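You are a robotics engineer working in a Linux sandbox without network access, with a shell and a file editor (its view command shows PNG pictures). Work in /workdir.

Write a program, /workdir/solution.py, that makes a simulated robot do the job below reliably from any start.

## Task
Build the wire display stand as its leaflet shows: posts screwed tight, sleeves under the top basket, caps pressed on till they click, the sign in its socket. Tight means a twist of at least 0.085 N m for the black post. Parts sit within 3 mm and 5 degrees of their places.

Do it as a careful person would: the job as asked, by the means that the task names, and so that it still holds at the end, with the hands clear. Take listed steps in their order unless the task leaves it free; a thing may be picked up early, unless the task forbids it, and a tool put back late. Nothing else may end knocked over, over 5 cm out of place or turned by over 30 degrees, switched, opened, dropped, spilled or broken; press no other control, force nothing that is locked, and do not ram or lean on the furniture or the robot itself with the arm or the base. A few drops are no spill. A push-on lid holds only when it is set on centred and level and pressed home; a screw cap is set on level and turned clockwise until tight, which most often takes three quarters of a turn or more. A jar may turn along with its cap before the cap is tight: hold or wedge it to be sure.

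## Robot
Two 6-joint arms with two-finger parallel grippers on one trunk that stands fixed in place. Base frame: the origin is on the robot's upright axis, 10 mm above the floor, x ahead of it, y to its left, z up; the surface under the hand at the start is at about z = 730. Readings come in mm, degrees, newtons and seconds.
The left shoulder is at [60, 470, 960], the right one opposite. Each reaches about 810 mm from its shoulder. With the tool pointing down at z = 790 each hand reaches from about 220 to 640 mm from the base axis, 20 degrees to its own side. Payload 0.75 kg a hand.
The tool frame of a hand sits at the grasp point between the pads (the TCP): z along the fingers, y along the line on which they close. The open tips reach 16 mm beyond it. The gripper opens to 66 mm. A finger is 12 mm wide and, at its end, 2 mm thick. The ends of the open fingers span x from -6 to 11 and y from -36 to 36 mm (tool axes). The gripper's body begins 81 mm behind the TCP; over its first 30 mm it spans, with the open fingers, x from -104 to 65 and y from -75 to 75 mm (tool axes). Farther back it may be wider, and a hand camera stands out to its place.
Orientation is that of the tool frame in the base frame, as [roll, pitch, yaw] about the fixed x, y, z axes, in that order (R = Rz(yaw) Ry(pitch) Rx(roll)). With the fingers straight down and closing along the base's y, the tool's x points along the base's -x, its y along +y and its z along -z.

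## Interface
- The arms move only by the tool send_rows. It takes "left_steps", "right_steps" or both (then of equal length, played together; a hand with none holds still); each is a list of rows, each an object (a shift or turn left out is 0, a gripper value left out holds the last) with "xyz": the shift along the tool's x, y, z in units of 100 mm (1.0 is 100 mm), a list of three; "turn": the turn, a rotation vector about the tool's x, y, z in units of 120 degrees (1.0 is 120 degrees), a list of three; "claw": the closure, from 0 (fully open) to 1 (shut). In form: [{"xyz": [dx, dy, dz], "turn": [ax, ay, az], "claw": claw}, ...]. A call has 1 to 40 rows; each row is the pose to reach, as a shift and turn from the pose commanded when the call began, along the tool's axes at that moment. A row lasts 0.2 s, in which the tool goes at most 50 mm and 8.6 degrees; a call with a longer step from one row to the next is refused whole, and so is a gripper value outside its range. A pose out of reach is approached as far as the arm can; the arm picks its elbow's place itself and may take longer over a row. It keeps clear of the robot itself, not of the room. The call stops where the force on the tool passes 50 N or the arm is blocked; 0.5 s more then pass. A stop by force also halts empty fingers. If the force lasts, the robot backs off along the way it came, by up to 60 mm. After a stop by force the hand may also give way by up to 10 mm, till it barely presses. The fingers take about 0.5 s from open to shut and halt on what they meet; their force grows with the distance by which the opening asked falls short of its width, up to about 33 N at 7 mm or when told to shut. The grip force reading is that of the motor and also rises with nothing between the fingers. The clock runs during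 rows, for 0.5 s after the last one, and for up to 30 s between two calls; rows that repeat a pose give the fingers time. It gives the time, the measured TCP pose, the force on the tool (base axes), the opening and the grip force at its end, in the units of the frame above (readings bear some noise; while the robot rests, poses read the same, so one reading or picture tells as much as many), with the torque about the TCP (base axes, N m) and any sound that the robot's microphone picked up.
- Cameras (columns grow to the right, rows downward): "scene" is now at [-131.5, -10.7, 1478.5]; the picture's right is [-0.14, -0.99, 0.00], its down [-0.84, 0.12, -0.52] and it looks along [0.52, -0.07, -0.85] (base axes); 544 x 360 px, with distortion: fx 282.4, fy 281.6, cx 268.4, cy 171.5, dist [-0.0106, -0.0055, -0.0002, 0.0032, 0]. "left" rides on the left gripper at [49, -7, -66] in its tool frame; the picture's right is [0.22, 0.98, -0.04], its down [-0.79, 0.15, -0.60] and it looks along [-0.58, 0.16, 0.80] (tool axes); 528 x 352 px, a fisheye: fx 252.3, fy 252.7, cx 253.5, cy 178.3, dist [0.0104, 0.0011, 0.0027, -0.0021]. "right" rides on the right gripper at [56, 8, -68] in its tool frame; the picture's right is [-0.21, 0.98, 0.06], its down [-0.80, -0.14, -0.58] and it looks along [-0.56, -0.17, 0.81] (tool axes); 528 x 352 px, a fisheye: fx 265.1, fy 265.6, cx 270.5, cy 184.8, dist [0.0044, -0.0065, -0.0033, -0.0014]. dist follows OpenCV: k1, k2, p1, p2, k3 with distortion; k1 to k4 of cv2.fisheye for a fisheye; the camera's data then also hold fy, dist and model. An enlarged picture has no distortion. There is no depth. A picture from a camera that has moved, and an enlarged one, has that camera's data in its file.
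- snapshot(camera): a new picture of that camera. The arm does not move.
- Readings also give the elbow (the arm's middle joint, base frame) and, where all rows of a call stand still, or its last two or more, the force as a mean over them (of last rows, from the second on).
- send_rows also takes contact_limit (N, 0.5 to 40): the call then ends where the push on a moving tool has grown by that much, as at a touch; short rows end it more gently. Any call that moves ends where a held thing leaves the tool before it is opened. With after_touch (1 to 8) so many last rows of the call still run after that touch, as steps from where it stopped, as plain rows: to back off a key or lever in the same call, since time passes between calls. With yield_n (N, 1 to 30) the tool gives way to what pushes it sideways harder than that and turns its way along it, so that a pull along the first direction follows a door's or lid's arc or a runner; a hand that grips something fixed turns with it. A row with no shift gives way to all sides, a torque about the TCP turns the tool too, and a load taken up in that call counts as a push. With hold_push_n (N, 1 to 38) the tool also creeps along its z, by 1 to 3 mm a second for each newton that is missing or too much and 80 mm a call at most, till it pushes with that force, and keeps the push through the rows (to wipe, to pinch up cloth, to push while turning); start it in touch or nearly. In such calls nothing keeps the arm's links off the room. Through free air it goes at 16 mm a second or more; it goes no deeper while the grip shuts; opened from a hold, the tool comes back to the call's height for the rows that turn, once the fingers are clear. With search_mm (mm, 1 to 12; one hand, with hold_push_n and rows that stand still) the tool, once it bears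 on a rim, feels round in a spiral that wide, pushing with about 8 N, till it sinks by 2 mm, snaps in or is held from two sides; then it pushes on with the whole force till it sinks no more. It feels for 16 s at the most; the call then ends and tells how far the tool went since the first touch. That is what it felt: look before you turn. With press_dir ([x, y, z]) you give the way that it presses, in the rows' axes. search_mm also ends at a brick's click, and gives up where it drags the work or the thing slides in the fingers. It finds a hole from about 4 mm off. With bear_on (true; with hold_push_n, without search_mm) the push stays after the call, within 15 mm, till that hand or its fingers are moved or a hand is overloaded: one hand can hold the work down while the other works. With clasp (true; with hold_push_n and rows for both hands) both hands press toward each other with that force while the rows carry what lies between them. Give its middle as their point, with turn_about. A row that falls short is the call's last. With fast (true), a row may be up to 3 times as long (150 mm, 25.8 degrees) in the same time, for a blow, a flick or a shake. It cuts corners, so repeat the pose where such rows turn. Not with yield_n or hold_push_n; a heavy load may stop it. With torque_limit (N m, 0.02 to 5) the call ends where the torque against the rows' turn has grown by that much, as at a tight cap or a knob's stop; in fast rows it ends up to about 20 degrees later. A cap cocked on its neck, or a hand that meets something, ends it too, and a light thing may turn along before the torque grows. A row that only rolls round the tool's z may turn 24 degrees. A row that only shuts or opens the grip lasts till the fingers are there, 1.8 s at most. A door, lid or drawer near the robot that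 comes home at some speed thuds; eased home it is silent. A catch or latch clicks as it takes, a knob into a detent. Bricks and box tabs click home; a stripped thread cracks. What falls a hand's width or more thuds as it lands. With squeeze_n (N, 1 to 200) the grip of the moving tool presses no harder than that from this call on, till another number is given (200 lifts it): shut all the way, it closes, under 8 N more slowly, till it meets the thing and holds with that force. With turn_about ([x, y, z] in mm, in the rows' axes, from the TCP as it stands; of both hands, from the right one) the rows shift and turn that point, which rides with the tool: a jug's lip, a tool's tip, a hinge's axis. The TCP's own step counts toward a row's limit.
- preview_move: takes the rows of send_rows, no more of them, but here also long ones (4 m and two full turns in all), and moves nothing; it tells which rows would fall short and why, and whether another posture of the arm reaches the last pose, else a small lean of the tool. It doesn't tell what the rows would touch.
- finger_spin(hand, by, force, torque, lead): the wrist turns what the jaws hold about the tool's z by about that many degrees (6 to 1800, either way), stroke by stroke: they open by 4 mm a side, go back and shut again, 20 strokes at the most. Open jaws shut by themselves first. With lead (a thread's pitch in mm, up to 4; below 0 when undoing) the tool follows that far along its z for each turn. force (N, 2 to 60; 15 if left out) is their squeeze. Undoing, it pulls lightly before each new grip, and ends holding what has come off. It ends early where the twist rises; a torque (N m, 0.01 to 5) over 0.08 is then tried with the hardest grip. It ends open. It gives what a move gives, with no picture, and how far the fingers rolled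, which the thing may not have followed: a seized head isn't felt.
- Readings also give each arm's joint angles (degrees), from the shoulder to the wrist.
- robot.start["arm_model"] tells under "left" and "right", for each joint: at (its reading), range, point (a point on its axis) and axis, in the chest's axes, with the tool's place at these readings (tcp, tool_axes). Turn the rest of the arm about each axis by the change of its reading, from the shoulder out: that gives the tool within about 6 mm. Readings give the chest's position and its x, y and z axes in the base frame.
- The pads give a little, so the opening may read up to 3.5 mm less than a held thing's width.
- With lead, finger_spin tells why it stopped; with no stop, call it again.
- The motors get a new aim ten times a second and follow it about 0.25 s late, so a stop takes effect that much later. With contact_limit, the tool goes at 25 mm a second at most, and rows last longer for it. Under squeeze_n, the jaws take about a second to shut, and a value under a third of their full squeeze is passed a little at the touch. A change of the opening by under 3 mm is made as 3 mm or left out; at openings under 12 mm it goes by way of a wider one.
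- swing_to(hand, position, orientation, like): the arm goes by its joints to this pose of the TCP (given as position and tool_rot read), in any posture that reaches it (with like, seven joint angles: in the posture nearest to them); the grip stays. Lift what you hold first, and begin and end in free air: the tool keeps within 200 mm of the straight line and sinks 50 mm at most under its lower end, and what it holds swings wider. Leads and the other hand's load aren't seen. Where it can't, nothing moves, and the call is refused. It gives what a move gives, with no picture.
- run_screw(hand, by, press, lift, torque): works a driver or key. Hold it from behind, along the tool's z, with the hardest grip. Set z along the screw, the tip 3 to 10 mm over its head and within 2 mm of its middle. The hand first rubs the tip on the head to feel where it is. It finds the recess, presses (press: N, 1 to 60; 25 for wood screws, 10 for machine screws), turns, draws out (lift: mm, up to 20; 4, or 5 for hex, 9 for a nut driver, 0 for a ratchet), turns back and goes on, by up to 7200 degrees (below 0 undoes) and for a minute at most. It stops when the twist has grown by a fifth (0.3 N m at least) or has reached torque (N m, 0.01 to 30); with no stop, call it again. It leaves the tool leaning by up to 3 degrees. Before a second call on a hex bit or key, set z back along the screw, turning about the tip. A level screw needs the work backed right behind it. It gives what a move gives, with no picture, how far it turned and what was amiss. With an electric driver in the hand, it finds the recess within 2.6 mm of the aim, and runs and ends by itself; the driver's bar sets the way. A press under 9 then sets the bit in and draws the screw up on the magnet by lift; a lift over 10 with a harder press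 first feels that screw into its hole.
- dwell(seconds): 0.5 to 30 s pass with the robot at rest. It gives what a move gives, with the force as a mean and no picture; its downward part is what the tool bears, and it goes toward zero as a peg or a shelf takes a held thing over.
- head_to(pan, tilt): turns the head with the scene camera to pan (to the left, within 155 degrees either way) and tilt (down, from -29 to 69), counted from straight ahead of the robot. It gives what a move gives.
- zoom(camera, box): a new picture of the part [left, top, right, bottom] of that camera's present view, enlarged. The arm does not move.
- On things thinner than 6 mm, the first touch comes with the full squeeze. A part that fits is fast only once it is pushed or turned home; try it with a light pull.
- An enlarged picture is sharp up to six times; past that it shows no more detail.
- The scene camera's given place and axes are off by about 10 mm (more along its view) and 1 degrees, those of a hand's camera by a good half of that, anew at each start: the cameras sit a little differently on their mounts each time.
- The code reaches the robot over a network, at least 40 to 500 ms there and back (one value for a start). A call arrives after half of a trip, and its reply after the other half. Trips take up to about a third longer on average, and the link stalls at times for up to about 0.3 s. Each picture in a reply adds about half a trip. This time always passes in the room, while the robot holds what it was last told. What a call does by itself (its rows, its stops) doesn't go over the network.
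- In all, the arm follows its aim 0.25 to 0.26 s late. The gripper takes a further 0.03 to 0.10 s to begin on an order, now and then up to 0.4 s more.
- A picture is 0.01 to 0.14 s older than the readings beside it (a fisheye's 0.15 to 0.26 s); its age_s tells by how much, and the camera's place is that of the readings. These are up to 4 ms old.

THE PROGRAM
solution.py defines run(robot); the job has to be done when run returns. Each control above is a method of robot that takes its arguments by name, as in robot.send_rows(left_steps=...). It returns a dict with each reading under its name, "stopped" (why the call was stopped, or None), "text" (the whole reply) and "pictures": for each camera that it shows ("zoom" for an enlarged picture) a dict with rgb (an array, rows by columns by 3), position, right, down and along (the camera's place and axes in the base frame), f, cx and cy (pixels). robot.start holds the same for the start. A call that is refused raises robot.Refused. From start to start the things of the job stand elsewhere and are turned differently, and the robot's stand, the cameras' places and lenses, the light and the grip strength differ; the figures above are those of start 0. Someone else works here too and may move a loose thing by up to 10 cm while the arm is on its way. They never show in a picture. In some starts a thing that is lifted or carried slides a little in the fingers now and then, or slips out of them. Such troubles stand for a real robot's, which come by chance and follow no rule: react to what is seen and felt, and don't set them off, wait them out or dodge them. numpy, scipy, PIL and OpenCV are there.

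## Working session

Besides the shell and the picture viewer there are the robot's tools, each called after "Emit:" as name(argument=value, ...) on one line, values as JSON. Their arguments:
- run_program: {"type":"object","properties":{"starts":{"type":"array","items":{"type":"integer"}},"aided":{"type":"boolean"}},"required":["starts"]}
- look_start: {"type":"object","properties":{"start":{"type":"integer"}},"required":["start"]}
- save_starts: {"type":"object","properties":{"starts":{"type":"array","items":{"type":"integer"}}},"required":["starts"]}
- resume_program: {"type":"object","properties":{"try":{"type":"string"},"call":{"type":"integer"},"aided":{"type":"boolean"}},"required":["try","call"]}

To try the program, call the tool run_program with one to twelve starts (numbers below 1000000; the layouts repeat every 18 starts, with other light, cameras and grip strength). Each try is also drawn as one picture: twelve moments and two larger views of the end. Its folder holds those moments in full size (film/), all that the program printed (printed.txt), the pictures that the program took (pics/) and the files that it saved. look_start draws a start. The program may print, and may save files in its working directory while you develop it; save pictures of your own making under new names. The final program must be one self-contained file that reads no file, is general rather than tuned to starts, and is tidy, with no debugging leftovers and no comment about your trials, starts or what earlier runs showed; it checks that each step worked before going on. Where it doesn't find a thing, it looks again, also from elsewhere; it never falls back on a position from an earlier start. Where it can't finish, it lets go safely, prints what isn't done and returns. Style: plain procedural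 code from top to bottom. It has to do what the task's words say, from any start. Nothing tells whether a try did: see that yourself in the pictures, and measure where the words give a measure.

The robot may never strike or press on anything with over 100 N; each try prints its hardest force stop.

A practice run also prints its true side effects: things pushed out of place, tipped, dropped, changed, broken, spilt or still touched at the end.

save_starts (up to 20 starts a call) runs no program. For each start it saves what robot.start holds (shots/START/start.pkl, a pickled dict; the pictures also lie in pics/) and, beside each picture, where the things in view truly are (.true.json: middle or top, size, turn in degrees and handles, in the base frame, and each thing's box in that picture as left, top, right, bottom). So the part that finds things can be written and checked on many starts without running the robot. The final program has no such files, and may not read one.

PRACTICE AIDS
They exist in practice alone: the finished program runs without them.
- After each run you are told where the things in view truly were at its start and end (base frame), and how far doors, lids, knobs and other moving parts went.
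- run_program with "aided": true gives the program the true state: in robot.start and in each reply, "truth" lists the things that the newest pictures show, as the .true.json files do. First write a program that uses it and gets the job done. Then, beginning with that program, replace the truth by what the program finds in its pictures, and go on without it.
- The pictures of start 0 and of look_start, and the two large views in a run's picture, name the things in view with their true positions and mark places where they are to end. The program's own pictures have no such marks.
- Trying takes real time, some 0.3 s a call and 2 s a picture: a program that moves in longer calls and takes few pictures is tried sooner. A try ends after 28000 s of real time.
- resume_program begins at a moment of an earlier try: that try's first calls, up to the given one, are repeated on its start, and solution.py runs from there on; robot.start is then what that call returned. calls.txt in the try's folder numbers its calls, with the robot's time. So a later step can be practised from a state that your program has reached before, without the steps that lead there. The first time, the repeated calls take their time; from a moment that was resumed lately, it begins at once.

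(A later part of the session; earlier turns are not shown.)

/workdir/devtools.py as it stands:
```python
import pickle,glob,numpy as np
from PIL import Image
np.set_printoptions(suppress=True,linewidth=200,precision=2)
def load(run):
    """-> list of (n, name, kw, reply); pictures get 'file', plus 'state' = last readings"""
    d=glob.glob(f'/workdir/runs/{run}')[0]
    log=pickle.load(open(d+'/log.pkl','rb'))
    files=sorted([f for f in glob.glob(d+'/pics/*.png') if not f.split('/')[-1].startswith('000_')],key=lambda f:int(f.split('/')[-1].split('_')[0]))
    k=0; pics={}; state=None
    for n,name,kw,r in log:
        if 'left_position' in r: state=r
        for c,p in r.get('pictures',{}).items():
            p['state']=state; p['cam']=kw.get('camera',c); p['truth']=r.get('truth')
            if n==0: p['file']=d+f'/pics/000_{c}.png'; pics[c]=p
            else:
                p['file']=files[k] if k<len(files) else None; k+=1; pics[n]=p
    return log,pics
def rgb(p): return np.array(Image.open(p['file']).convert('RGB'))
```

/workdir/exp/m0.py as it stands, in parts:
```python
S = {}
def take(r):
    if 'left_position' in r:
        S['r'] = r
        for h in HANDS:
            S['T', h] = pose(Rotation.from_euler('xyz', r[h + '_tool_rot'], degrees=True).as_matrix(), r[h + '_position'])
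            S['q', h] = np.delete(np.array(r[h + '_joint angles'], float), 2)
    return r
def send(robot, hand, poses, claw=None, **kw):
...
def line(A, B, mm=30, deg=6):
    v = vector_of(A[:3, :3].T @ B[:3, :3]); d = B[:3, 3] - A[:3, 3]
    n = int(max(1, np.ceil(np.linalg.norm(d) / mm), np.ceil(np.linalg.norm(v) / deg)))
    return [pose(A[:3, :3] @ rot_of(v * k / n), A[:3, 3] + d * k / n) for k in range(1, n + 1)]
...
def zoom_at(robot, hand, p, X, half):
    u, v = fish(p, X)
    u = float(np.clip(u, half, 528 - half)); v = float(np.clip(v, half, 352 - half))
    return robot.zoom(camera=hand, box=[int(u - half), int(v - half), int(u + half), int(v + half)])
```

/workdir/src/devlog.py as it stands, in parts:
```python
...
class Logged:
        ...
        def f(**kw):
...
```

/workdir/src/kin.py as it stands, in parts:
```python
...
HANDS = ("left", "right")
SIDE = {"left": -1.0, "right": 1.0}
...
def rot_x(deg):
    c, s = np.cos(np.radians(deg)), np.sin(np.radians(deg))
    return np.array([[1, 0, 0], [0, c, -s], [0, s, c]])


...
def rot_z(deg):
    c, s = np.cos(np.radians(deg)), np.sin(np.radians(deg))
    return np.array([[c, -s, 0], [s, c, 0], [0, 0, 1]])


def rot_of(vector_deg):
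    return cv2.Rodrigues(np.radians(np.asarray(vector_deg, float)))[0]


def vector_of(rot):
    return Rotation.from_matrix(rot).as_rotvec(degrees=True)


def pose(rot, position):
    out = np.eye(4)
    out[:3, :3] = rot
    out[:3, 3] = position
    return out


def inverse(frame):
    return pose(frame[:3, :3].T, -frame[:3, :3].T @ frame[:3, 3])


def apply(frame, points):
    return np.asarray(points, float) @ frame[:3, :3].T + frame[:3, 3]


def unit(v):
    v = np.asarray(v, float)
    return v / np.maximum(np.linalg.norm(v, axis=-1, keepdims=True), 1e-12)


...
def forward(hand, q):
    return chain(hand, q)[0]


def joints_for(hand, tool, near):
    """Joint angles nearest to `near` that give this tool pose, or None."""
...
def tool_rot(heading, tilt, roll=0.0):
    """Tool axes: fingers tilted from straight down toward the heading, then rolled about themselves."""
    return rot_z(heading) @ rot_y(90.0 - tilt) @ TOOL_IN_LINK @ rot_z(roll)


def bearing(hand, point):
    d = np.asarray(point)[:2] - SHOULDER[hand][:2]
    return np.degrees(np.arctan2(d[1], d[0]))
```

View /workdir/tmp/s.png

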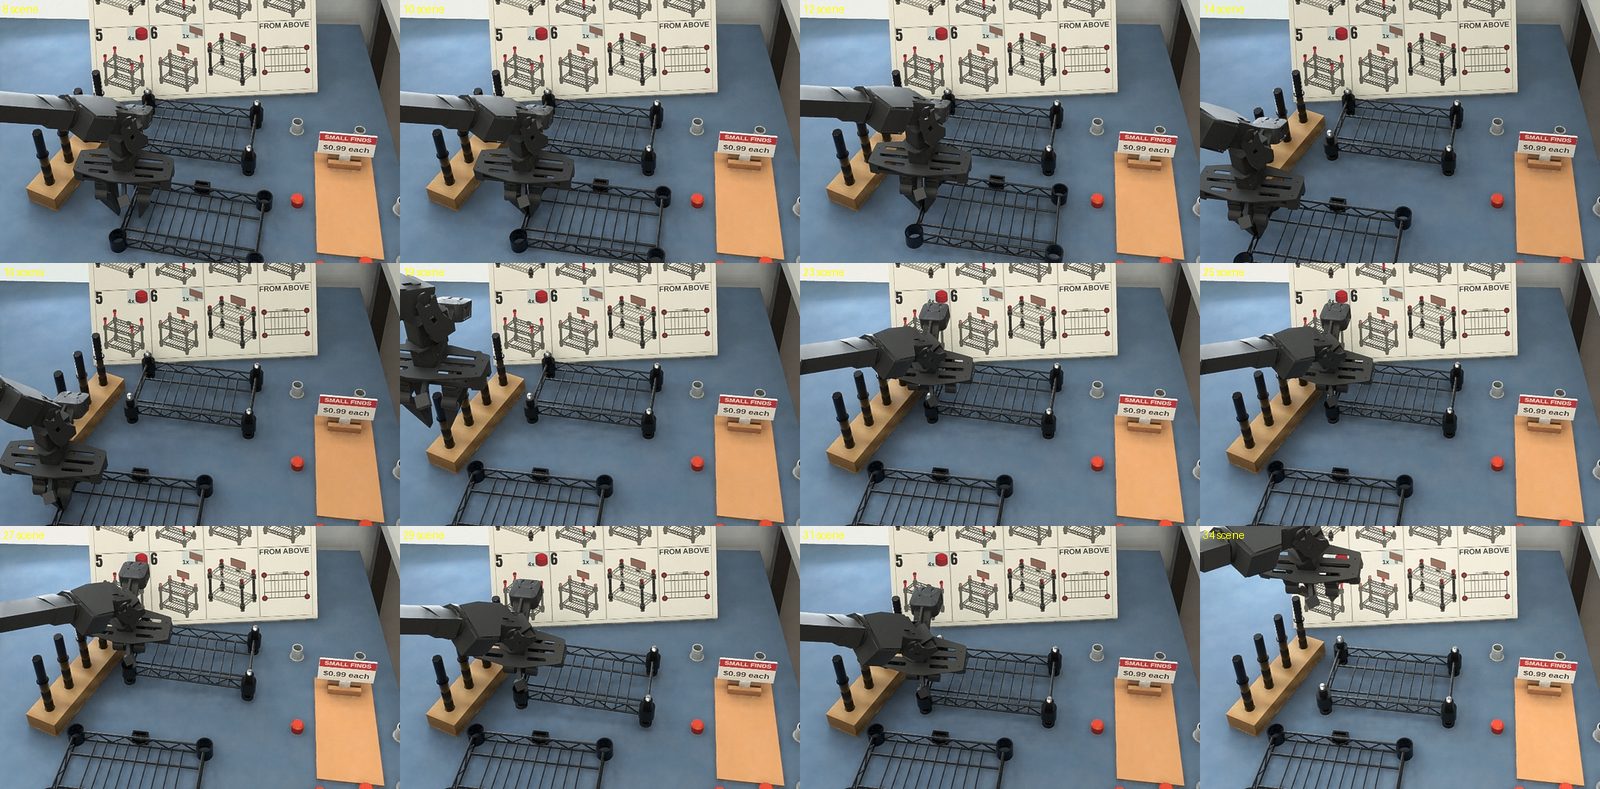

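```bash
cd /workdir
cat > exp/e3.py <<'EOF'

def swing(robot,h,q):
    T=forward(h,q)
    r=take(robot.swing_to(hand=h, position=T[:3, 3].tolist(), orientation=Rotation.from_matrix(T[:3, :3]).as_euler('xyz', degrees=True).tolist(), like=np.insert(q,2,0).tolist()))
    S['C',h]=T
    return r
def run(robot):
    take(robot.start)
    rng=np.random.default_rng(int(robot.start['left_position'][0]*10))
    tr={t['name']:np.array(t['centre']) for t in robot.truth}
    park={'left':pose(tool_rot(-25,0),[290,360,1060]),'right':pose(tool_rot(50,0),[230,-270,1060])}
    for h in HANDS: swing(robot,h,joints_for(h,park[h],np.zeros(6)))
    for h in HANDS:
        for c in (0,0.3,0.5,0.7,0.85,1.0,0):
            send(robot,h,[S['C',h]]*2,claw=c); robot.snapshot(camera=h); robot.zoom(camera=h,box=[144,30,384,270])
        n=0
        while n<30:
            X=tr['stand base']+(tr['top basket']-tr['stand base'])*rng.uniform(0.3,1)
            R=tool_rot(bearing(h,X)+rng.uniform(-25,25)*(n%3==0),rng.uniform(-10,55),rng.uniform(-170,170)*(n%2))
            if n%3==0: R=R@rot_x(rng.uniform(-15,15))
            d=R@np.array([-np.sin(np.radians(22)),0,np.cos(np.radians(22))])
            T=pose(R,X-rng.uniform(220,400)*d-R@np.array([52,0,-67]))
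            q=joints_for(h,T,np.zeros(6))
            if q is None or q[2]<25 or T[2,3]<(950 if h=='left' or T[1,3]<-100 else 900) or T[0,3]>560 or T[0,3]<230 or -SIDE[h]*T[1,3]<-50 or abs(q[3])>70: continue
            try: swing(robot,h,q)
            except robot.Refused as e: print('refused',e); continue
            n+=1
            p=robot.snapshot(camera=h)['pictures'][h]
            zoom_at(robot,h,p,X,120)
        swing(robot,h,joints_for(h,park[h],np.zeros(6)))
EOF
cat src/kin.py exp/m0.py exp/e3.py src/devlog.py > solution.py
```

```text
(no output)
```

Emit:
run_program(starts=[0,1,3,6], aided=true)

```text
start 0: the program ran to its end; ended at 242 s after 226 calls; force stops 0; side effects: none; picture: runs/007_start0/film.png
truly, at the start (base frame, mm): stand base middle [617.0, 105.0, 762.0], turned -95.0 degrees; top basket middle [435.0, 87.0, 742.0], turned -96.0 degrees; price sign middle [579.0, -163.0, 771.0], turned -92.0 degrees; tapered sleeve middle [393.0, -238.0, 743.0], turned 59.0 degrees; tapered sleeve middle [489.0, -248.0, 743.0], turned 120.0 degrees; tapered sleeve middle [657.0, -83.0, 743.0], turned -72.0 degrees; black post middle [475.0, 332.0, 806.0], turned 163.0 degrees; post cap middle [369.0, -109.0, 738.0], turned 70.0 degrees; black post middle [525.0, 315.0, 806.0], turned -45.0 degrees; post cap middle [382.0, -177.0, 738.0], turned 98.0 degrees; black post middle [575.0, 298.0, 806.0], turned -35.0 degrees; post cap middle [317.0, 27.0, 738.0], turned 90.0 degrees; black post middle [625.0, 280.0, 806.0], turned -4.0 degrees; post cap middle [490.0, -79.0, 738.0], turned 46.0 degrees; post holder middle [550.0, 306.0, 746.0], turned -109.0 degrees; cork parts board middle [500.0, -160.0, 739.0],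 turned -92.0 degrees
truly, at the end (base frame, mm): stand base middle [617.0, 105.0, 762.0], turned -95.0 degrees; top basket middle [435.0, 87.0, 742.0], turned -96.0 degrees; price sign middle [579.0, -163.0, 771.0], turned -92.0 degrees; tapered sleeve middle [393.0, -238.0, 743.0], turned 59.0 degrees; tapered sleeve middle [489.0, -248.0, 743.0], turned 120.0 degrees; tapered sleeve middle [657.0, -83.0, 743.0], turned -72.0 degrees; tapered sleeve middle [645.0, -197.0, 743.0], turned -69.0 degrees; black post middle [475.0, 332.0, 806.0], turned 163.0 degrees; post cap middle [369.0, -109.0, 738.0], turned 70.0 degrees; black post middle [525.0, 315.0, 806.0], turned -45.0 degrees; post cap middle [382.0, -177.0, 738.0], turned 98.0 degrees; black post middle [575.0, 298.0, 806.0], turned -35.0 degrees; post cap middle [317.0, 27.0, 738.0], turned 90.0 degrees; black post middle [625.0, 280.0, 806.0], turned -4.0 degrees; post cap middle [490.0, -79.0, 738.0], turned 46.0 degrees; red tray middle [394.0, 521.0, 737.0], turned -120.0 degrees
real 241 s, cpu 2 s, calls 226

start 1: the program ran to its end; ended at 217 s after 226 calls; force stops 0; side effects: none; picture: runs/007_start1/film.png
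truly, at the start (base frame, mm): stand base middle [626.0, 73.0, 767.0], turned -102.0 degrees; top basket middle [462.0, 99.0, 746.0], turned -101.0 degrees; price sign middle [552.0, -181.0, 776.0], turned -109.0 degrees; tapered sleeve middle [440.0, -232.0, 747.0], turned 57.0 degrees; tapered sleeve middle [702.0, -142.0, 747.0], turned -108.0 degrees; tapered sleeve middle [621.0, -171.0, 747.0], turned -23.0 degrees; tapered sleeve middle [358.0, -43.0, 747.0], turned -133.0 degrees; black post middle [454.0, 291.0, 811.0], turned -5.0 degrees; post cap middle [513.0, -205.0, 746.0], turned -127.0 degrees; black post middle [505.0, 308.0, 811.0], turned 137.0 degrees; post cap middle [517.0, -164.0, 746.0], turned -52.0 degrees; black post middle [555.0, 325.0, 811.0], turned -111.0 degrees; post cap middle [347.0, -237.0, 743.0], turned 103.0 degrees; black post middle [606.0, 342.0, 811.0], turned 62.0 degrees; post cap middle [361.0, -202.0, 743.0], turned 51.0 degrees; cork parts board middle [477.0, -154.0, 744.0], turned -109.0 degrees
truly, at the end (base frame, mm): stand base middle [626.0, 73.0, 767.0], turned -102.0 degrees; top basket middle [462.0, 99.0, 746.0], turned -101.0 degrees; price sign middle [552.0, -181.0, 776.0], turned -109.0 degrees; tapered sleeve middle [440.0, -232.0, 747.0], turned 57.0 degrees; tapered sleeve middle [702.0, -142.0, 747.0], turned -108.0 degrees; tapered sleeve middle [621.0, -171.0, 747.0], turned -23.0 degrees; tapered sleeve middle [358.0, -43.0, 747.0], turned -133.0 degrees; black post middle [454.0, 291.0, 811.0], turned -5.0 degrees; post cap middle [513.0, -205.0, 746.0], turned -127.0 degrees; black post middle [505.0, 308.0, 811.0], turned 137.0 degrees; post cap middle [517.0, -164.0, 746.0], turned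 -52.0 degrees; black post middle [555.0, 325.0, 811.0], turned -111.0 degrees; post cap middle [347.0, -237.0, 743.0], turned 103.0 degrees; black post middle [606.0, 342.0, 811.0], turned 62.0 degrees; post cap middle [361.0, -202.0, 743.0], turned 51.0 degrees; red tray middle [422.0, 506.0, 740.0], turned -77.0 degrees
real 221 s, cpu 2 s, calls 226

start 3: the program ran to its end; ended at 188 s after 226 calls; force stops 0; side effects: none; picture: runs/007_start3/film.png
truly, at the start (base frame, mm): stand base middle [589.0, 101.0, 770.0], turned 78.0 degrees; top basket middle [398.0, 102.0, 749.0], turned -86.0 degrees; price sign middle [513.0, -143.0, 778.0], turned -97.0 degrees; tapered sleeve middle [617.0, -114.0, 750.0], turned -45.0 degrees; tapered sleeve middle [306.0, -103.0, 750.0], turned -62.0 degrees; tapered sleeve middle [392.0, -217.0, 750.0], turned -174.0 degrees; tapered sleeve middle [590.0, -203.0, 750.0], turned 126.0 degrees; black post middle [405.0, 336.0, 813.0], turned -8.0 degrees; post cap middle [443.0, -166.0, 749.0], turned 122.0 degrees; black post middle [453.0, 356.0, 813.0], turned 26.0 degrees; post cap middle [546.0, -64.0, 745.0], turned 93.0 degrees; black post middle [502.0, 376.0, 813.0], turned -40.0 degrees; post cap middle [417.0, -131.0, 749.0], turned 4.0 degrees; black post middle [550.0, 396.0, 813.0], turned -144.0 degrees; post cap middle [318.0, -195.0, 745.0], turned -94.0 degrees; cork parts board middle [436.0, -134.0, 746.0], turned -97.0 degrees
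truly, at the end (base frame, mm): stand base middle [589.0, 101.0, 770.0], turned 78.0 degrees; top basket middle [398.0, 102.0, 749.0], turned -86.0 degrees; price sign middle [513.0, -143.0, 778.0], turned -97.0 degrees; tapered sleeve middle [617.0, -114.0, 750.0], turned -45.0 degrees; tapered sleeve middle [306.0, -103.0, 750.0], turned -62.0 degrees; tapered sleeve middle [392.0, -217.0, 750.0], turned -174.0 degrees; tapered sleeve middle [590.0, -203.0, 750.0], turned 126.0 degrees; black post middle [405.0, 336.0, 813.0], turned -8.0 degrees; post cap middle [443.0, -166.0, 749.0], turned 122.0 degrees; black post middle [453.0, 356.0, 813.0], turned 26.0 degrees; post cap middle [546.0, -64.0, 745.0], turned 93.0 degrees; black post middle [502.0, 376.0, 813.0], turned -40.0 degrees; post cap middle [417.0, -131.0, 749.0], turned 4.0 degrees; black post middle [550.0, 396.0, 813.0], turned -144.0 degrees; post cap middle [318.0, -195.0, 745.0], turned -94.0 degrees; desk lamp middle [484.0, -443.0, 1126.0], turned -148.0 degrees
real 208 s, cpu 2 s, calls 226

start 6: the program ran to its end; ended at 168 s after 226 calls; force stops 0; side effects: none; picture: runs/007_start6/film.png
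truly, at the start (base frame, mm): stand base middle [602.0, 71.0, 762.0], turned -87.0 degrees; top basket middle [431.0, 77.0, 742.0], turned 100.0 degrees; price sign middle [576.0, -156.0, 770.0], turned -103.0 degrees; tapered sleeve middle [354.0, -165.0, 743.0], turned -109.0 degrees; tapered sleeve middle [412.0, -213.0, 743.0], turned 171.0 degrees; tapered sleeve middle [685.0, -139.0, 743.0], turned 128.0 degrees; tapered sleeve middle [420.0, -268.0, 743.0], turned -163.0 degrees; black post middle [414.0, 351.0, 805.0], turned 29.0 degrees; post cap middle [360.0, -111.0, 738.0], turned 45.0 degrees; black post middle [454.0, 318.0, 805.0], turned -62.0 degrees; post cap middle [366.0, -270.0, 738.0], turned 82.0 degrees; black post middle [494.0, 285.0, 805.0], turned 71.0 degrees; post cap middle [536.0, -234.0, 738.0], turned -126.0 degrees; black post middle [534.0, 252.0, 805.0], turned -17.0 degrees; post cap middle [340.0, 38.0, 738.0], turned 117.0 degrees; cork parts board middle [501.0, -139.0, 739.0], turned -103.0 degrees
truly, at the end (base frame, mm): stand base middle [602.0, 71.0, 762.0], turned -87.0 degrees; top basket middle [431.0, 77.0, 742.0], turned 100.0 degrees; price sign middle [576.0, -156.0, 770.0], turned -103.0 degrees; tapered sleeve middle [354.0, -165.0, 743.0], turned -109.0 degrees; tapered sleeve middle [412.0, -213.0, 743.0], turned 171.0 degrees; tapered sleeve middle [685.0, -139.0, 743.0], turned 128.0 degrees; tapered sleeve middle [420.0, -268.0, 743.0], turned -163.0 degrees; black post middle [414.0, 351.0, 805.0], turned 29.0 degrees; post cap middle [360.0, -111.0, 738.0], turned 45.0 degrees; black post middle [454.0, 318.0, 805.0], turned -62.0 degrees; post cap middle [366.0, -270.0, 738.0], turned 82.0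 degrees; black post middle [494.0, 285.0, 805.0], turned 71.0 degrees; post cap middle [536.0, -234.0, 738.0], turned -126.0 degrees; black post middle [534.0, 252.0, 805.0], turned -17.0 degrees; post cap middle [340.0, 38.0, 738.0], turned 117.0 degrees; red tray middle [355.0, 492.0, 736.0], turned -114.0 degrees
real 214 s, cpu 2 s, calls 226
```

```bash
cd /workdir && cat > tmp/a.py <<'EOF'
import sys; sys.path[:0]=['/workdir','/workdir/src']
from devtools import *; from kin import *
log,pics=load('005_start0')
out=[]
for n,uv,z,zs in ((30,[(121,62),(486,119),(458,302),(55,237)],23,(4,20)),(29,[(114,41),(462,80),(437,226),(57,178)],64.5,(22,37))):
    p=pics[n]; K=np.array([[p['f'],0,p['cx']],[0,p['f'],p['cy']],[0,0,1]])
    X=np.array([[-105,56.5,z],[105,56.5,z],[105,-56.5,z],[-105,-56.5,z]])
    ok,rv,tv=cv2.solvePnP(X,np.array(uv,float),K,None,flags=cv2.SOLVEPNP_SQPNP)
    for zz in zs:
        gx,gy=np.meshgrid(np.arange(-130,130,1/3),np.arange(85,-85,-1/3))
        m=cv2.projectPoints(np.stack([gx,gy,gx*0+zz],-1).reshape(-1,3),rv,tv,K,None)[0].reshape(*gx.shape,2).astype(np.float32)
        im=cv2.remap(rgb(p),m[...,0],m[...,1],cv2.INTER_CUBIC)
        for x in range(-120,121,20): cv2.line(im,((x+130)*3,250),((x+130)*3,260),(255,255,0))
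        for y in range(-80,81,20): cv2.line(im,(385,(85-y)*3),(395,(85-y)*3),(255,255,0))
        out.append(im)
Image.fromarray(np.vstack([np.hstack(out[:2]),np.hstack(out[2:])])).save('/workdir/tmp/s.png')
EOF
python3 tmp/a.py
```

```text
(no output)
```

View /workdir/tmp/s.png

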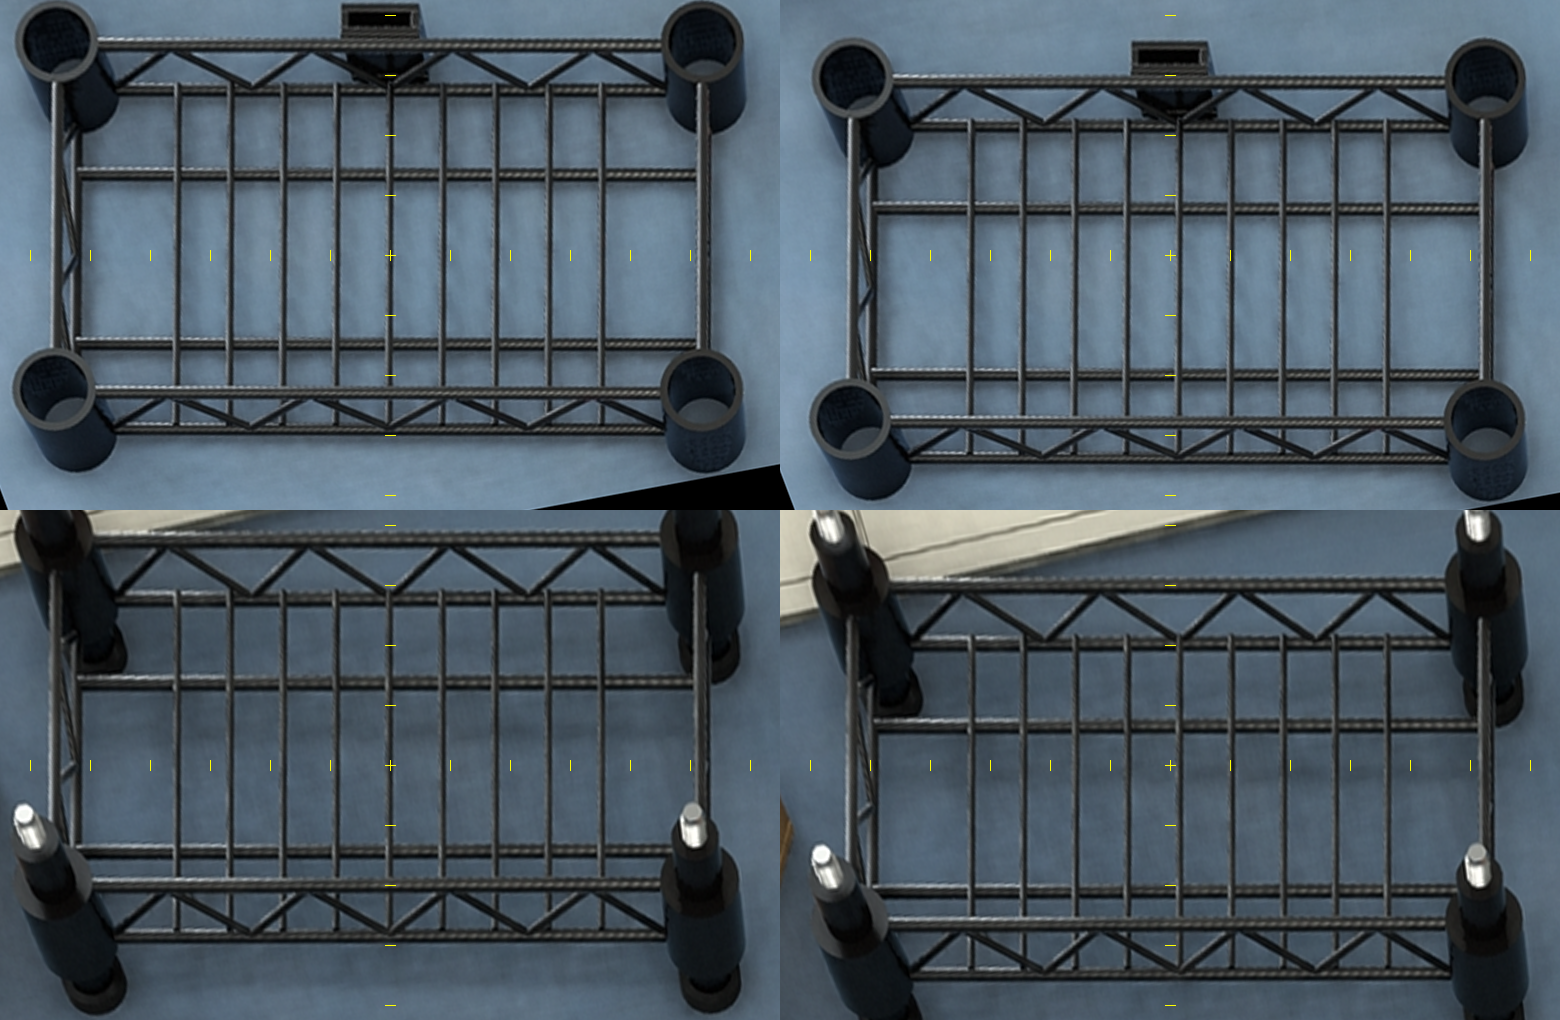

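```bash
cd /workdir && cat > src/vis.py <<'EOF'


# ---------------------------------------------------------------- pictures

def project(pic, points):
    """Pixels of points given in the camera's frame."""
    x, y, z = points[..., 0], points[..., 1], points[..., 2]
    if pic.get("model") == "fisheye":
        off = np.maximum(np.hypot(x, y), 1e-9)
        angle = np.minimum(np.arctan2(off, z), 1.45)
        gain = angle * np.polyval(np.append(pic["dist"][::-1], 1.0), angle ** 2) / off
    else:
        gain = 1.0 / np.maximum(z, 0.15 * np.hypot(x, y) + 1e-9)
    return np.stack([pic["cx"] + PIXEL_SHIFT + pic["f"] * gain * x, pic["cy"] + PIXEL_SHIFT + pic.get("fy", pic["f"]) * gain * y], -1)

PIXEL_SHIFT = 0.0

def rays(pic, pixels):
    """Unit directions, in the camera's frame, through these pixels."""
    pixels = np.asarray(pixels, float)
    x = (pixels[..., 0] - pic["cx"] - PIXEL_SHIFT) / pic["f"]
    y = (pixels[..., 1] - pic["cy"] - PIXEL_SHIFT) / pic.get("fy", pic["f"])
    if pic.get("model") != "fisheye":
        return unit(np.stack([x, y, np.ones_like(x)], -1))
    bent = np.maximum(np.hypot(x, y), 1e-9)
    angle = bent.copy()
    for _ in range(8):
        angle = bent / np.polyval(np.append(pic["dist"][::-1], 1.0), np.minimum(angle, 1.45) ** 2)
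    return np.stack([np.sin(angle) * x / bent, np.sin(angle) * y / bent, np.cos(angle)], -1)


def sample(image, pixels):
    flat = np.asarray(pixels, np.float32).reshape(-1, 2)
    count = len(flat)
    padded = np.zeros((-(-max(count, 1) // 1000) * 1000, 2), np.float32)
    padded[:count] = flat
    out = cv2.remap(image, padded.reshape(-1, 1000, 2), None, cv2.INTER_LINEAR, borderMode=cv2.BORDER_REPLICATE)
    return out.reshape((-1,) + image.shape[2:])[:count].reshape(np.shape(pixels)[:-1] + image.shape[2:])


def rod(start, end, radius, end_radius=None):
    return [*start, *end, radius, radius if end_radius is None else end_radius]


def lathe(profile, x=0.0, y=0.0):
    """Upright rods from (bottom, top, bottom radius, top radius) rows."""
    return [rod((x, y, z0), (x, y, z1), r0, r1) for z0, z1, r0, r1 in profile]


def moved(frame, rods):
    return np.hstack([apply(frame, rods[:, :3]), apply(frame, rods[:, 3:6]), rods[:, 6:]])


def circle_axes(rods):
    axis = unit(rods[:, 3:6] - rods[:, :3])
    across = unit(np.cross(axis, rods[:, :3] + [1e-4, 2e-4, 0.0]))
    return axis, across, np.cross(axis, across)


def silhouette(pic, rods, fine=1):
    """Mask of the pixels that rods (in the camera's frame) cover."""
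    height, width = pic["rgb"].shape[:2]
    mask = np.zeros((height * fine, width * fine), np.uint8)
    if len(rods):
        _, across, toward = circle_axes(rods)
        turn = np.linspace(0, 2 * np.pi, 20, endpoint=False)[:, None]
        ring = across[:, None] * np.cos(turn) + toward[:, None] * np.sin(turn)
        for one, circle in zip(rods, ring):
            t = np.linspace(0, 1, 2 + int(np.linalg.norm(one[3:6] - one[:3]) / 20))[:, None, None]
            points = one[:3] + t * (one[3:6] - one[:3]) + circle * (one[6] + t * (one[7] - one[6]))
            pixels = np.round(((project(pic, points) + 0.5) * fine - 0.5) * 8).astype(np.int32)
            for k in np.nonzero(np.minimum(points[:-1, 0, 2], points[1:, 0, 2]) > 5)[0]:
                cv2.fillConvexPoly(mask, cv2.convexHull(pixels[k:k + 2].reshape(-1, 2)), 255, shift=3)
    return mask


def outline(rods, counts):
    """Points, tangents and outward directions along the contours of rods seen from the origin."""
    axis, across, toward = circle_axes(rods)
    length = np.linalg.norm(rods[:, 3:6] - rods[:, :3], axis=1)
    slope = (rods[:, 7] - rods[:, 6]) / length
    away = -np.sum(rods[:, :3] * toward, axis=1)
    level = -np.sum(rods[:, :3] * axis, axis=1)
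    lean = (rods[:, 6] + slope * level) / np.maximum(away, 1e-6)
    parts = []
    i = np.repeat(np.arange(len(rods)), counts[0])
    t = np.concatenate([(np.arange(n) + 0.5) / n for n in counts[0]])[:, None]
    s = np.clip(lean[i], -1, 1)[:, None]
    for side in (1.0, -1.0):
        out = side * across[i] * np.sqrt(1 - s ** 2) + toward[i] * s
        points = rods[i, :3] + t * (rods[i, 3:6] - rods[i, :3]) + out * (rods[i, 6:7] + t * (rods[i, 7:8] - rods[i, 6:7]))
        parts.append((points, unit(axis[i] + out * slope[i, None]), out, i, np.abs(lean[i]) < 1))
    i = np.repeat(np.arange(len(rods)), counts[1])
    turn = np.concatenate([2 * np.pi * (np.arange(n) + 0.5) / max(n, 1) for n in counts[1]])[:, None]
    out = across[i] * np.cos(turn) + toward[i] * np.sin(turn)
    wall_seen = np.sin(turn[:, 0]) > lean[i]
    for end, sign in ((0, -1.0), (1, 1.0)):
        points = rods[i, 3 * end:3 * end + 3] + out * rods[i, 6 + end, None]
        face_seen = sign * (level[i] - end * length[i]) > 0
        parts.append((points, np.cross(axis[i], out), out + sign * axis[i], i, face_seen != wall_seen))
    points, tangents, outward, index, real = (np.concatenate(p) for p in zip(*parts))
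    normal = unit(np.cross(points, tangents))
    normal *= np.sign(np.sum(normal * outward, axis=1))[:, None]
    return points, tangents, normal, index, real


def sample_counts(pic, rods, spacing=5.0):
    step = spacing * np.linalg.norm(rods[:, :3] + rods[:, 3:6], axis=1) / 2 / pic["f"]
    along = np.clip(np.round(np.linalg.norm(rods[:, 3:6] - rods[:, :3], axis=1) / step), 0, 70)
    around = np.where(rods[:, 6] > 3.0, np.clip(2 * np.pi * rods[:, 6] / step, 12, 120), 0)
    return along.astype(int), around.astype(int)


def visible_outline(pic, rods, hidden):
    """Contour points of rods (camera frame) that stand free of the rods themselves and of the hidden mask."""
    counts = sample_counts(pic, rods)
    points, tangents, normals, index, real = outline(rods, counts)
    pixels = project(pic, points)
    along = unit(project(pic, points + 0.1 * tangents) - pixels)
    out = np.stack([-along[:, 1], along[:, 0]], -1)
    out *= np.sign(np.sum(out * (project(pic, points + 0.1 * normals) - pixels), axis=1))[:, None]
    height, width = hidden.shape
    keep = real & (points[:, 2] > 15) & np.all((pixels > 4) & (pixels < [width - 5, height - 5]), axis=1)
    own = silhouette(pic, rods, 2)
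    for gap in (1.5, 3.0):
        keep &= sample(own, (pixels + gap * out + 0.5) * 2 - 0.5) < 100
    keep &= (sample(hidden, pixels + 2 * out) < 100) & (sample(hidden, pixels - out) < 100)
    return points[keep], tangents[keep], normals[keep], index[keep], keep, counts


def find_edges(pic, image, points, tangents, normals, reach, contrast):
    """For each contour point, the plane through the camera and the nearest rise of the image outward."""
    pixels = project(pic, points)
    along = unit(project(pic, points + 0.1 * tangents) - pixels)
    out = np.stack([-along[:, 1], along[:, 0]], -1)
    gain = np.sum(out * (project(pic, points + 0.1 * normals) - pixels), axis=1) * 10
    out *= np.sign(gain)[:, None]
    steps = np.arange(-np.ceil(reach) - 1.5, np.ceil(reach) + 1.6, 0.5)
    profile = sample(image, pixels[:, None] + steps[:, None] * out[:, None])
    rise = (profile[:, 4:] + profile[:, 3:-1] - profile[:, 1:-3] - profile[:, :-4]) / 3
    steps = steps[3:-3]
    before, here, after = rise[:, :-2], rise[:, 1:-1], rise[:, 2:]
    peak = (here >= before) & (here > after) & (here > contrast)
    best = np.argmax(peak * np.sqrt(np.abs(here)) * np.exp(-0.5 * (steps / (0.8 * reach)) ** 2), axis=1)
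    row = np.arange(len(points))
    a, b, c = before[row, best], here[row, best], after[row, best]
    offset = steps[best] + 0.25 * np.clip((a - c) / np.minimum(a - 2 * b + c, -1e-9), -1, 1)
    planes = unit(np.cross(rays(pic, pixels + offset[:, None] * out), tangents))
    planes *= (np.sign(np.sum(planes * normals, axis=1)) * np.abs(gain))[:, None]
    return planes, peak[row, best] * np.clip(b / (3 * contrast), 0, 1)


def fit_shape(pic, image, rods, frame, hidden, reaches, slack=(5.0, 20.0), contrast=0.03):
    """Move a shape (frame: its pose in the camera) till its contours lie on the image's edges.

    slack holds the degrees and millimetres by which the given pose is doubted.
    Returns the pose, the share of contour points that found their edge, their number and the
    matrix that turns the pose's twelve numbers into pixel errors.
    """
    start = frame
    stiffness = np.diag(np.repeat(np.asarray(slack, float), 6 // len(slack)) ** -2.0)
    for turn, reach in enumerate(reaches):
        if turn in (0, len(reaches) - 2):
            points, tangents, normals = visible_outline(pic, moved(frame, rods), hidden)[:3]
            if len(points) < 12:
                return start, 0.0, 0, np.zeros((12, 12))
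            local = apply(inverse(frame), points), tangents @ frame[:3, :3], normals @ frame[:3, :3]
        planes, found = find_edges(pic, image, apply(frame, local[0]), local[1] @ frame[:3, :3].T,
                                   local[2] @ frame[:3, :3].T, reach, contrast)
        swell = 0.0
        for spread in np.maximum(reach * np.array([0.7, 0.4, 0.25]), 0.5):
            points = apply(frame, local[0])
            error = np.sum(planes * points, axis=1) + swell
            weight = found / (1 + (error / spread) ** 2) ** 2 / (1 + spread ** 2)
            turned = planes @ frame[:3, :3]
            slopes = np.hstack([np.radians(np.cross(local[0], turned)), turned, np.ones((len(error), 1))])
            change = inverse(start) @ frame
            normal = slopes.T @ (slopes * weight[:, None])
            normal[:6, :6] += stiffness
            normal[6, 6] += 0.2 * weight.sum() + 1.0
            pull = slopes.T @ (weight * error)
            pull[:6] += stiffness @ np.append(vector_of(change[:3, :3]), change[:3, 3])
            pull[6] += (0.2 * weight.sum() + 1.0) * swell
            step = -np.linalg.solve(normal, pull)
            frame = frame @ pose(rot_of(step[:3]), step[3:6])
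            swell += step[6]
    error = np.sum(planes * apply(frame, local[0]), axis=1) + swell
    good = (found > 0) & (np.abs(error) < 0.8)
    terms = (planes[:, :, None] * np.hstack([local[0], np.ones((len(error), 1))])[:, None]).reshape(-1, 12)
    matrix = np.linalg.qr(np.vstack([terms * np.sqrt(weight)[:, None], np.zeros((12, 12))]), mode="r")
    pic["dbg"] = (project(pic, apply(frame, local[0])), good, error, swell)
    return frame, good.mean(), int(good.sum()), matrix


def brightness(pic):
    """Brightness as a share of the table's, which is what black parts stand out from."""
    value = cv2.GaussianBlur(pic["rgb"].astype(np.float32), (0, 0), 0.6)
    blue = (value[..., 2] > 1.2 * value[..., 0]) & (value[..., 2] > 50)
    value = value.max(axis=2)
    level = np.percentile(value[blue], 60) if blue.mean() > 0.03 else max(np.percentile(value, 70), 60.0)
    return value / np.float32(level)
EOF
cat > tmp/model0.py <<'EOF'
import sys; sys.path[:0]=['/workdir','/workdir/src']
from devtools import *
exec(open('/workdir/src/kin.py').read()+open('/workdir/src/vis.py').read())
P0=dict(a=105,b=56.5,rc=13.6,hc=23,zl=2.5,zu=20,rr=1.8,zw=5,rw=1.3,pitch=17.7,yl=28.3,zlong=2.2,rl=1.8,zx=93,zy=44.5,rz=1.1,
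        Brc=13.6,Bc0=17,Bc1=40,Bzl=19.5,Bzu=37,Bzw=22,Bzlong=19.2,Brf=10.5,Bf1=5,Brs=8,Bs1=54,Brl=8)
def model(P,base):
    g=lambda k:P['B'+k] if base else P[k]
    a,b=P['a'],P['b']; R=[]
    for sx in(1,-1):
        for sy in(1,-1):
            if base: R+=lathe([(0,P['Bf1'],P['Brf'],P['Brf']),(P['Bf1'],P['Bc0'],P['Brl'],P['Brl']),(P['Bc0'],P['Bc1'],P['Brc'],P['Brc']),(P['Bc1'],P['Bs1'],P['Brs'],P['Brs'])],sx*a,sy*b)
            else: R+=lathe([(0,P['hc'],P['rc'],P['rc'])],sx*a,sy*b)
    for s in(1,-1):
        for z in(g('zl'),g('zu')):
            R+=[rod((-a+13,s*b,z),(a-13,s*b,z),P['rr']),rod((s*a,-b+13,z),(s*a,b-13,z),P['rr'])]
        R+=[rod((-a,s*P['yl'],g('zlong')),(a,s*P['yl'],g('zlong')),P['rl'])]
        zz=(g('zl'),g('zu'))
        x=np.linspace(-P['zx'],P['zx'],9); y=np.linspace(-P['zy'],P['zy'],5)
        R+=[rod((x[k],s*b,zz[k%2]),(x[k+1],s*b,zz[1-k%2]),P['rz']) for k in range(8)]
        R+=[rod((s*a,y[k],zz[k%2]),(s*a,y[k+1],zz[1-k%2]),P['rz']) for k in range(4)]
    R+=[rod((k*P['pitch'],-b,g('zw')),(k*P['pitch'],b,g('zw')),P['rw']) for k in range(-4,5)]
    return np.array(R,float)
def campose(p):
    R=np.array([p['right'],p['down'],p['along']]).T; u,_,v=np.linalg.svd(R)
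    return pose(u@v,p['position'])
def toolpose(r,h): return pose(Rotation.from_euler('xyz', r[h + '_tool_rot'], degrees=True).as_matrix(), r[h + '_position'])
def overlay(p,dbgs,k=2):
    im=cv2.resize(p['rgb'],None,fx=k,fy=k,interpolation=cv2.INTER_CUBIC)
    for d in dbgs:
        for (u,v),g in zip(d[0],d[1]): cv2.circle(im,(int(round((u+.5)*k-.5)),int(round((v+.5)*k-.5))),1,(0,255,0) if g else (255,0,0),-1)
    return im
def coarse(p,img,rods,F,hidden,span=7,step=0.5):
    # search camera rotations for the best overlap of band-passed darkness with the model
    s=p['f']*np.radians(step)*0.8
    v=np.minimum(img,1.0); band=cv2.GaussianBlur(v,(0,0),s*3)-cv2.GaussianBlur(v,(0,0),s); band[hidden>0]=0; band[[0,-1]]=0; band[:,[0,-1]]=0
    r=moved(F,rods); pts=[]; w=[]
    for o in r:
        L=np.linalg.norm(o[3:6]-o[:3]); n=int(np.ceil(L/14)); t=(np.arange(n)+.5)[:,None]/n
        pts.append(o[:3]+t*(o[3:6]-o[:3])); w+= [L/n*min(o[6],6)]*n
    pts=np.vstack(pts); w=np.array(w)
    g=np.arange(-span,span+.01,step); V=np.stack(np.meshgrid(g,g,np.arange(-6,6.1,2)),-1).reshape(-1,3)
    c=unit(pts.mean(0)); e1=unit(np.cross(c,[0,1,0])); B=np.array([e1,np.cross(c,e1),c])
    Rs=Rotation.from_rotvec(V@B,degrees=True).as_matrix()
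    sc=sample(band,project(p,pts@Rs.transpose(0,2,1)))@w
    return pose(Rs[np.argmax(sc)],[0,0,0])
EOF
cat > tmp/b.py <<'EOF'
exec(open('/workdir/tmp/model0.py').read())
import time
res={}
for st in (0,1,3,6):
    log,pics=load(f'007_start{st}')
    tr={t['name']:t for t in log[0][3]['truth']}; sc=(tr['stand base']['size'][0]+tr['top basket']['size'][0])/478
    W={b:pose(rot_z(tr[n]['yaw']),tr[n]['centre'][:2]+[tr[n]['foot_top_z'][0]]) for b,n in((1,'stand base'),(0,'top basket'))}
    M={b:model(P0,b)*sc for b in(0,1)}; both=np.vstack([moved(W[b],M[b]) for b in(0,1)])
    ims=[]
    for h in HANDS:
        ns=[n for n in pics if isinstance(n,int) and pics[n]['cam']==h and pics[n]['file']][14:]
        for n in ns: pics[n]['rgb']=rgb(pics[n])
        fs=[pics[n] for n in ns if pics[n].get('model')]
        A=np.array([f['rgb'] for f in fs]).astype(float); sat=np.percentile(A.max(3)-A.min(3),80,axis=0)
        fm=cv2.dilate(cv2.morphologyEx(((sat<30)*255).astype(np.uint8),cv2.MORPH_OPEN,np.ones((3,3))),np.ones((7,7)))
        for n in ns:
            p=pics[n]; img=brightness(p); C=campose(p)
            if p.get('model'):
                hid=fm; D=coarse(p,img,both,inverse(C),hid)
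            else:
                g=np.stack(np.meshgrid(np.arange(528),np.arange(528)),-1); hid=sample(fm,project(fs[0],rays(p,g)))
            F=fit_shape(p,img,both,D@inverse(C),hid,np.array([4,3,2,2])*p['f']/260,slack=(50,500))[0]
            d=[]
            for b in(0,1):
                T,share,cnt,mat=fit_shape(p,img,M[b],F@W[b],hid,[3,2,2,1.5,1.5]); 
                if cnt: d.append(p['dbg'])
                res[st,h,n,b]=dict(T=T,share=share,cnt=cnt,mat=mat,W=W[b],sc=sc,pic={k:v for k,v in p.items() if k not in('rgb','dbg')},hid=cv2.imencode('.png',hid)[1])
            if n in ns[2:6]: ims.append(cv2.resize(overlay(p,d),(800,533 if p.get('model') else 800)))
        print(st,h,[(round(res[st,h,n,0]['share']*100),round(res[st,h,n,1]['share']*100)) for n in ns[:24]].__repr__().replace(', ',','))
    if st==1: Image.fromarray(np.hstack([np.vstack(ims[:2]),np.vstack(ims[4:6])])).save('/workdir/tmp/s.png')
pickle.dump(res,open('/workdir/tmp/fits0.pkl','wb'))
EOF
time python3 tmp/b.py
```

```text
0 left [(85,91),(78,81),(90,91),(78,84),(92,87),(79,81),(91,89),(77,83),(88,90),(80,84),(89,91),(78,82),(87,90),(75,79),(92,89),(79,81),(88,90),(81,86),(84,88),(79,76),(86,90),(87,85),(92,84),(68,83)]
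0 right [(84,60),(78,79),(79,81),(69,73),(84,76),(66,69),(76,60),(35,62),(84,69),(69,74),(80,86),(65,67),(85,67),(71,70),(85,75),(63,72),(82,69),(63,71),(85,78),(70,70),(85,69),(70,73),(84,66),(70,77)]
1 left [(94,77),(69,76),(86,90),(78,63),(55,100),(38,70),(74,92),(65,88),(90,71),(69,84),(82,90),(63,90),(6,14),(4,11),(90,88),(83,70),(88,83),(80,78),(88,80),(85,67),(92,0),(75,73),(70,86),(56,81)]
1 right [(73,32),(20,41),(85,89),(74,44),(86,82),(64,79),(89,82),(68,76),(85,81),(57,71),(87,84),(71,75),(82,76),(70,72),(79,88),(76,84),(83,85),(59,79),(85,85),(66,76),(85,79),(62,75),(82,89),(76,78)]
3 left [(85,92),(58,79),(81,90),(72,78),(93,93),(85,83),(88,88),(78,81),(89,90),(66,72),(81,95),(77,85),(92,90),(73,86),(92,97),(78,88),(90,92),(67,76),(90,94),(85,84),(94,94),(84,84),(92,97),(87,80)]
3 right [(86,78),(70,71),(88,83),(78,76),(90,84),(84,80),(89,88),(81,82),(86,75),(71,74),(91,82),(77,77),(90,86),(82,77),(93,82),(79,80),(88,83),(82,78),(80,84),(77,73),(86,81),(77,77),(90,81),(73,80)]
6 left [(88,89),(83,82),(92,88),(83,78),(93,91),(81,83),(91,91),(84,84),(92,92),(76,81),(87,90),(79,83),(90,92),(84,84),(93,83),(80,84),(92,91),(74,83),(92,94),(84,87),(95,92),(74,82),(88,93),(81,84)]
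6 right [(83,90),(82,86),(93,93),(80,77),(90,78),(77,74),(91,95),(82,83),(89,88),(81,83),(78,89),(70,71),(86,75),(77,77),(93,85),(84,81),(86,82),(73,73),(87,81),(70,81),(90,87),(82,82),(87,83),(81,70)]
real	1m30.622s
user	2m18.027s
sys	0m9.665s
```

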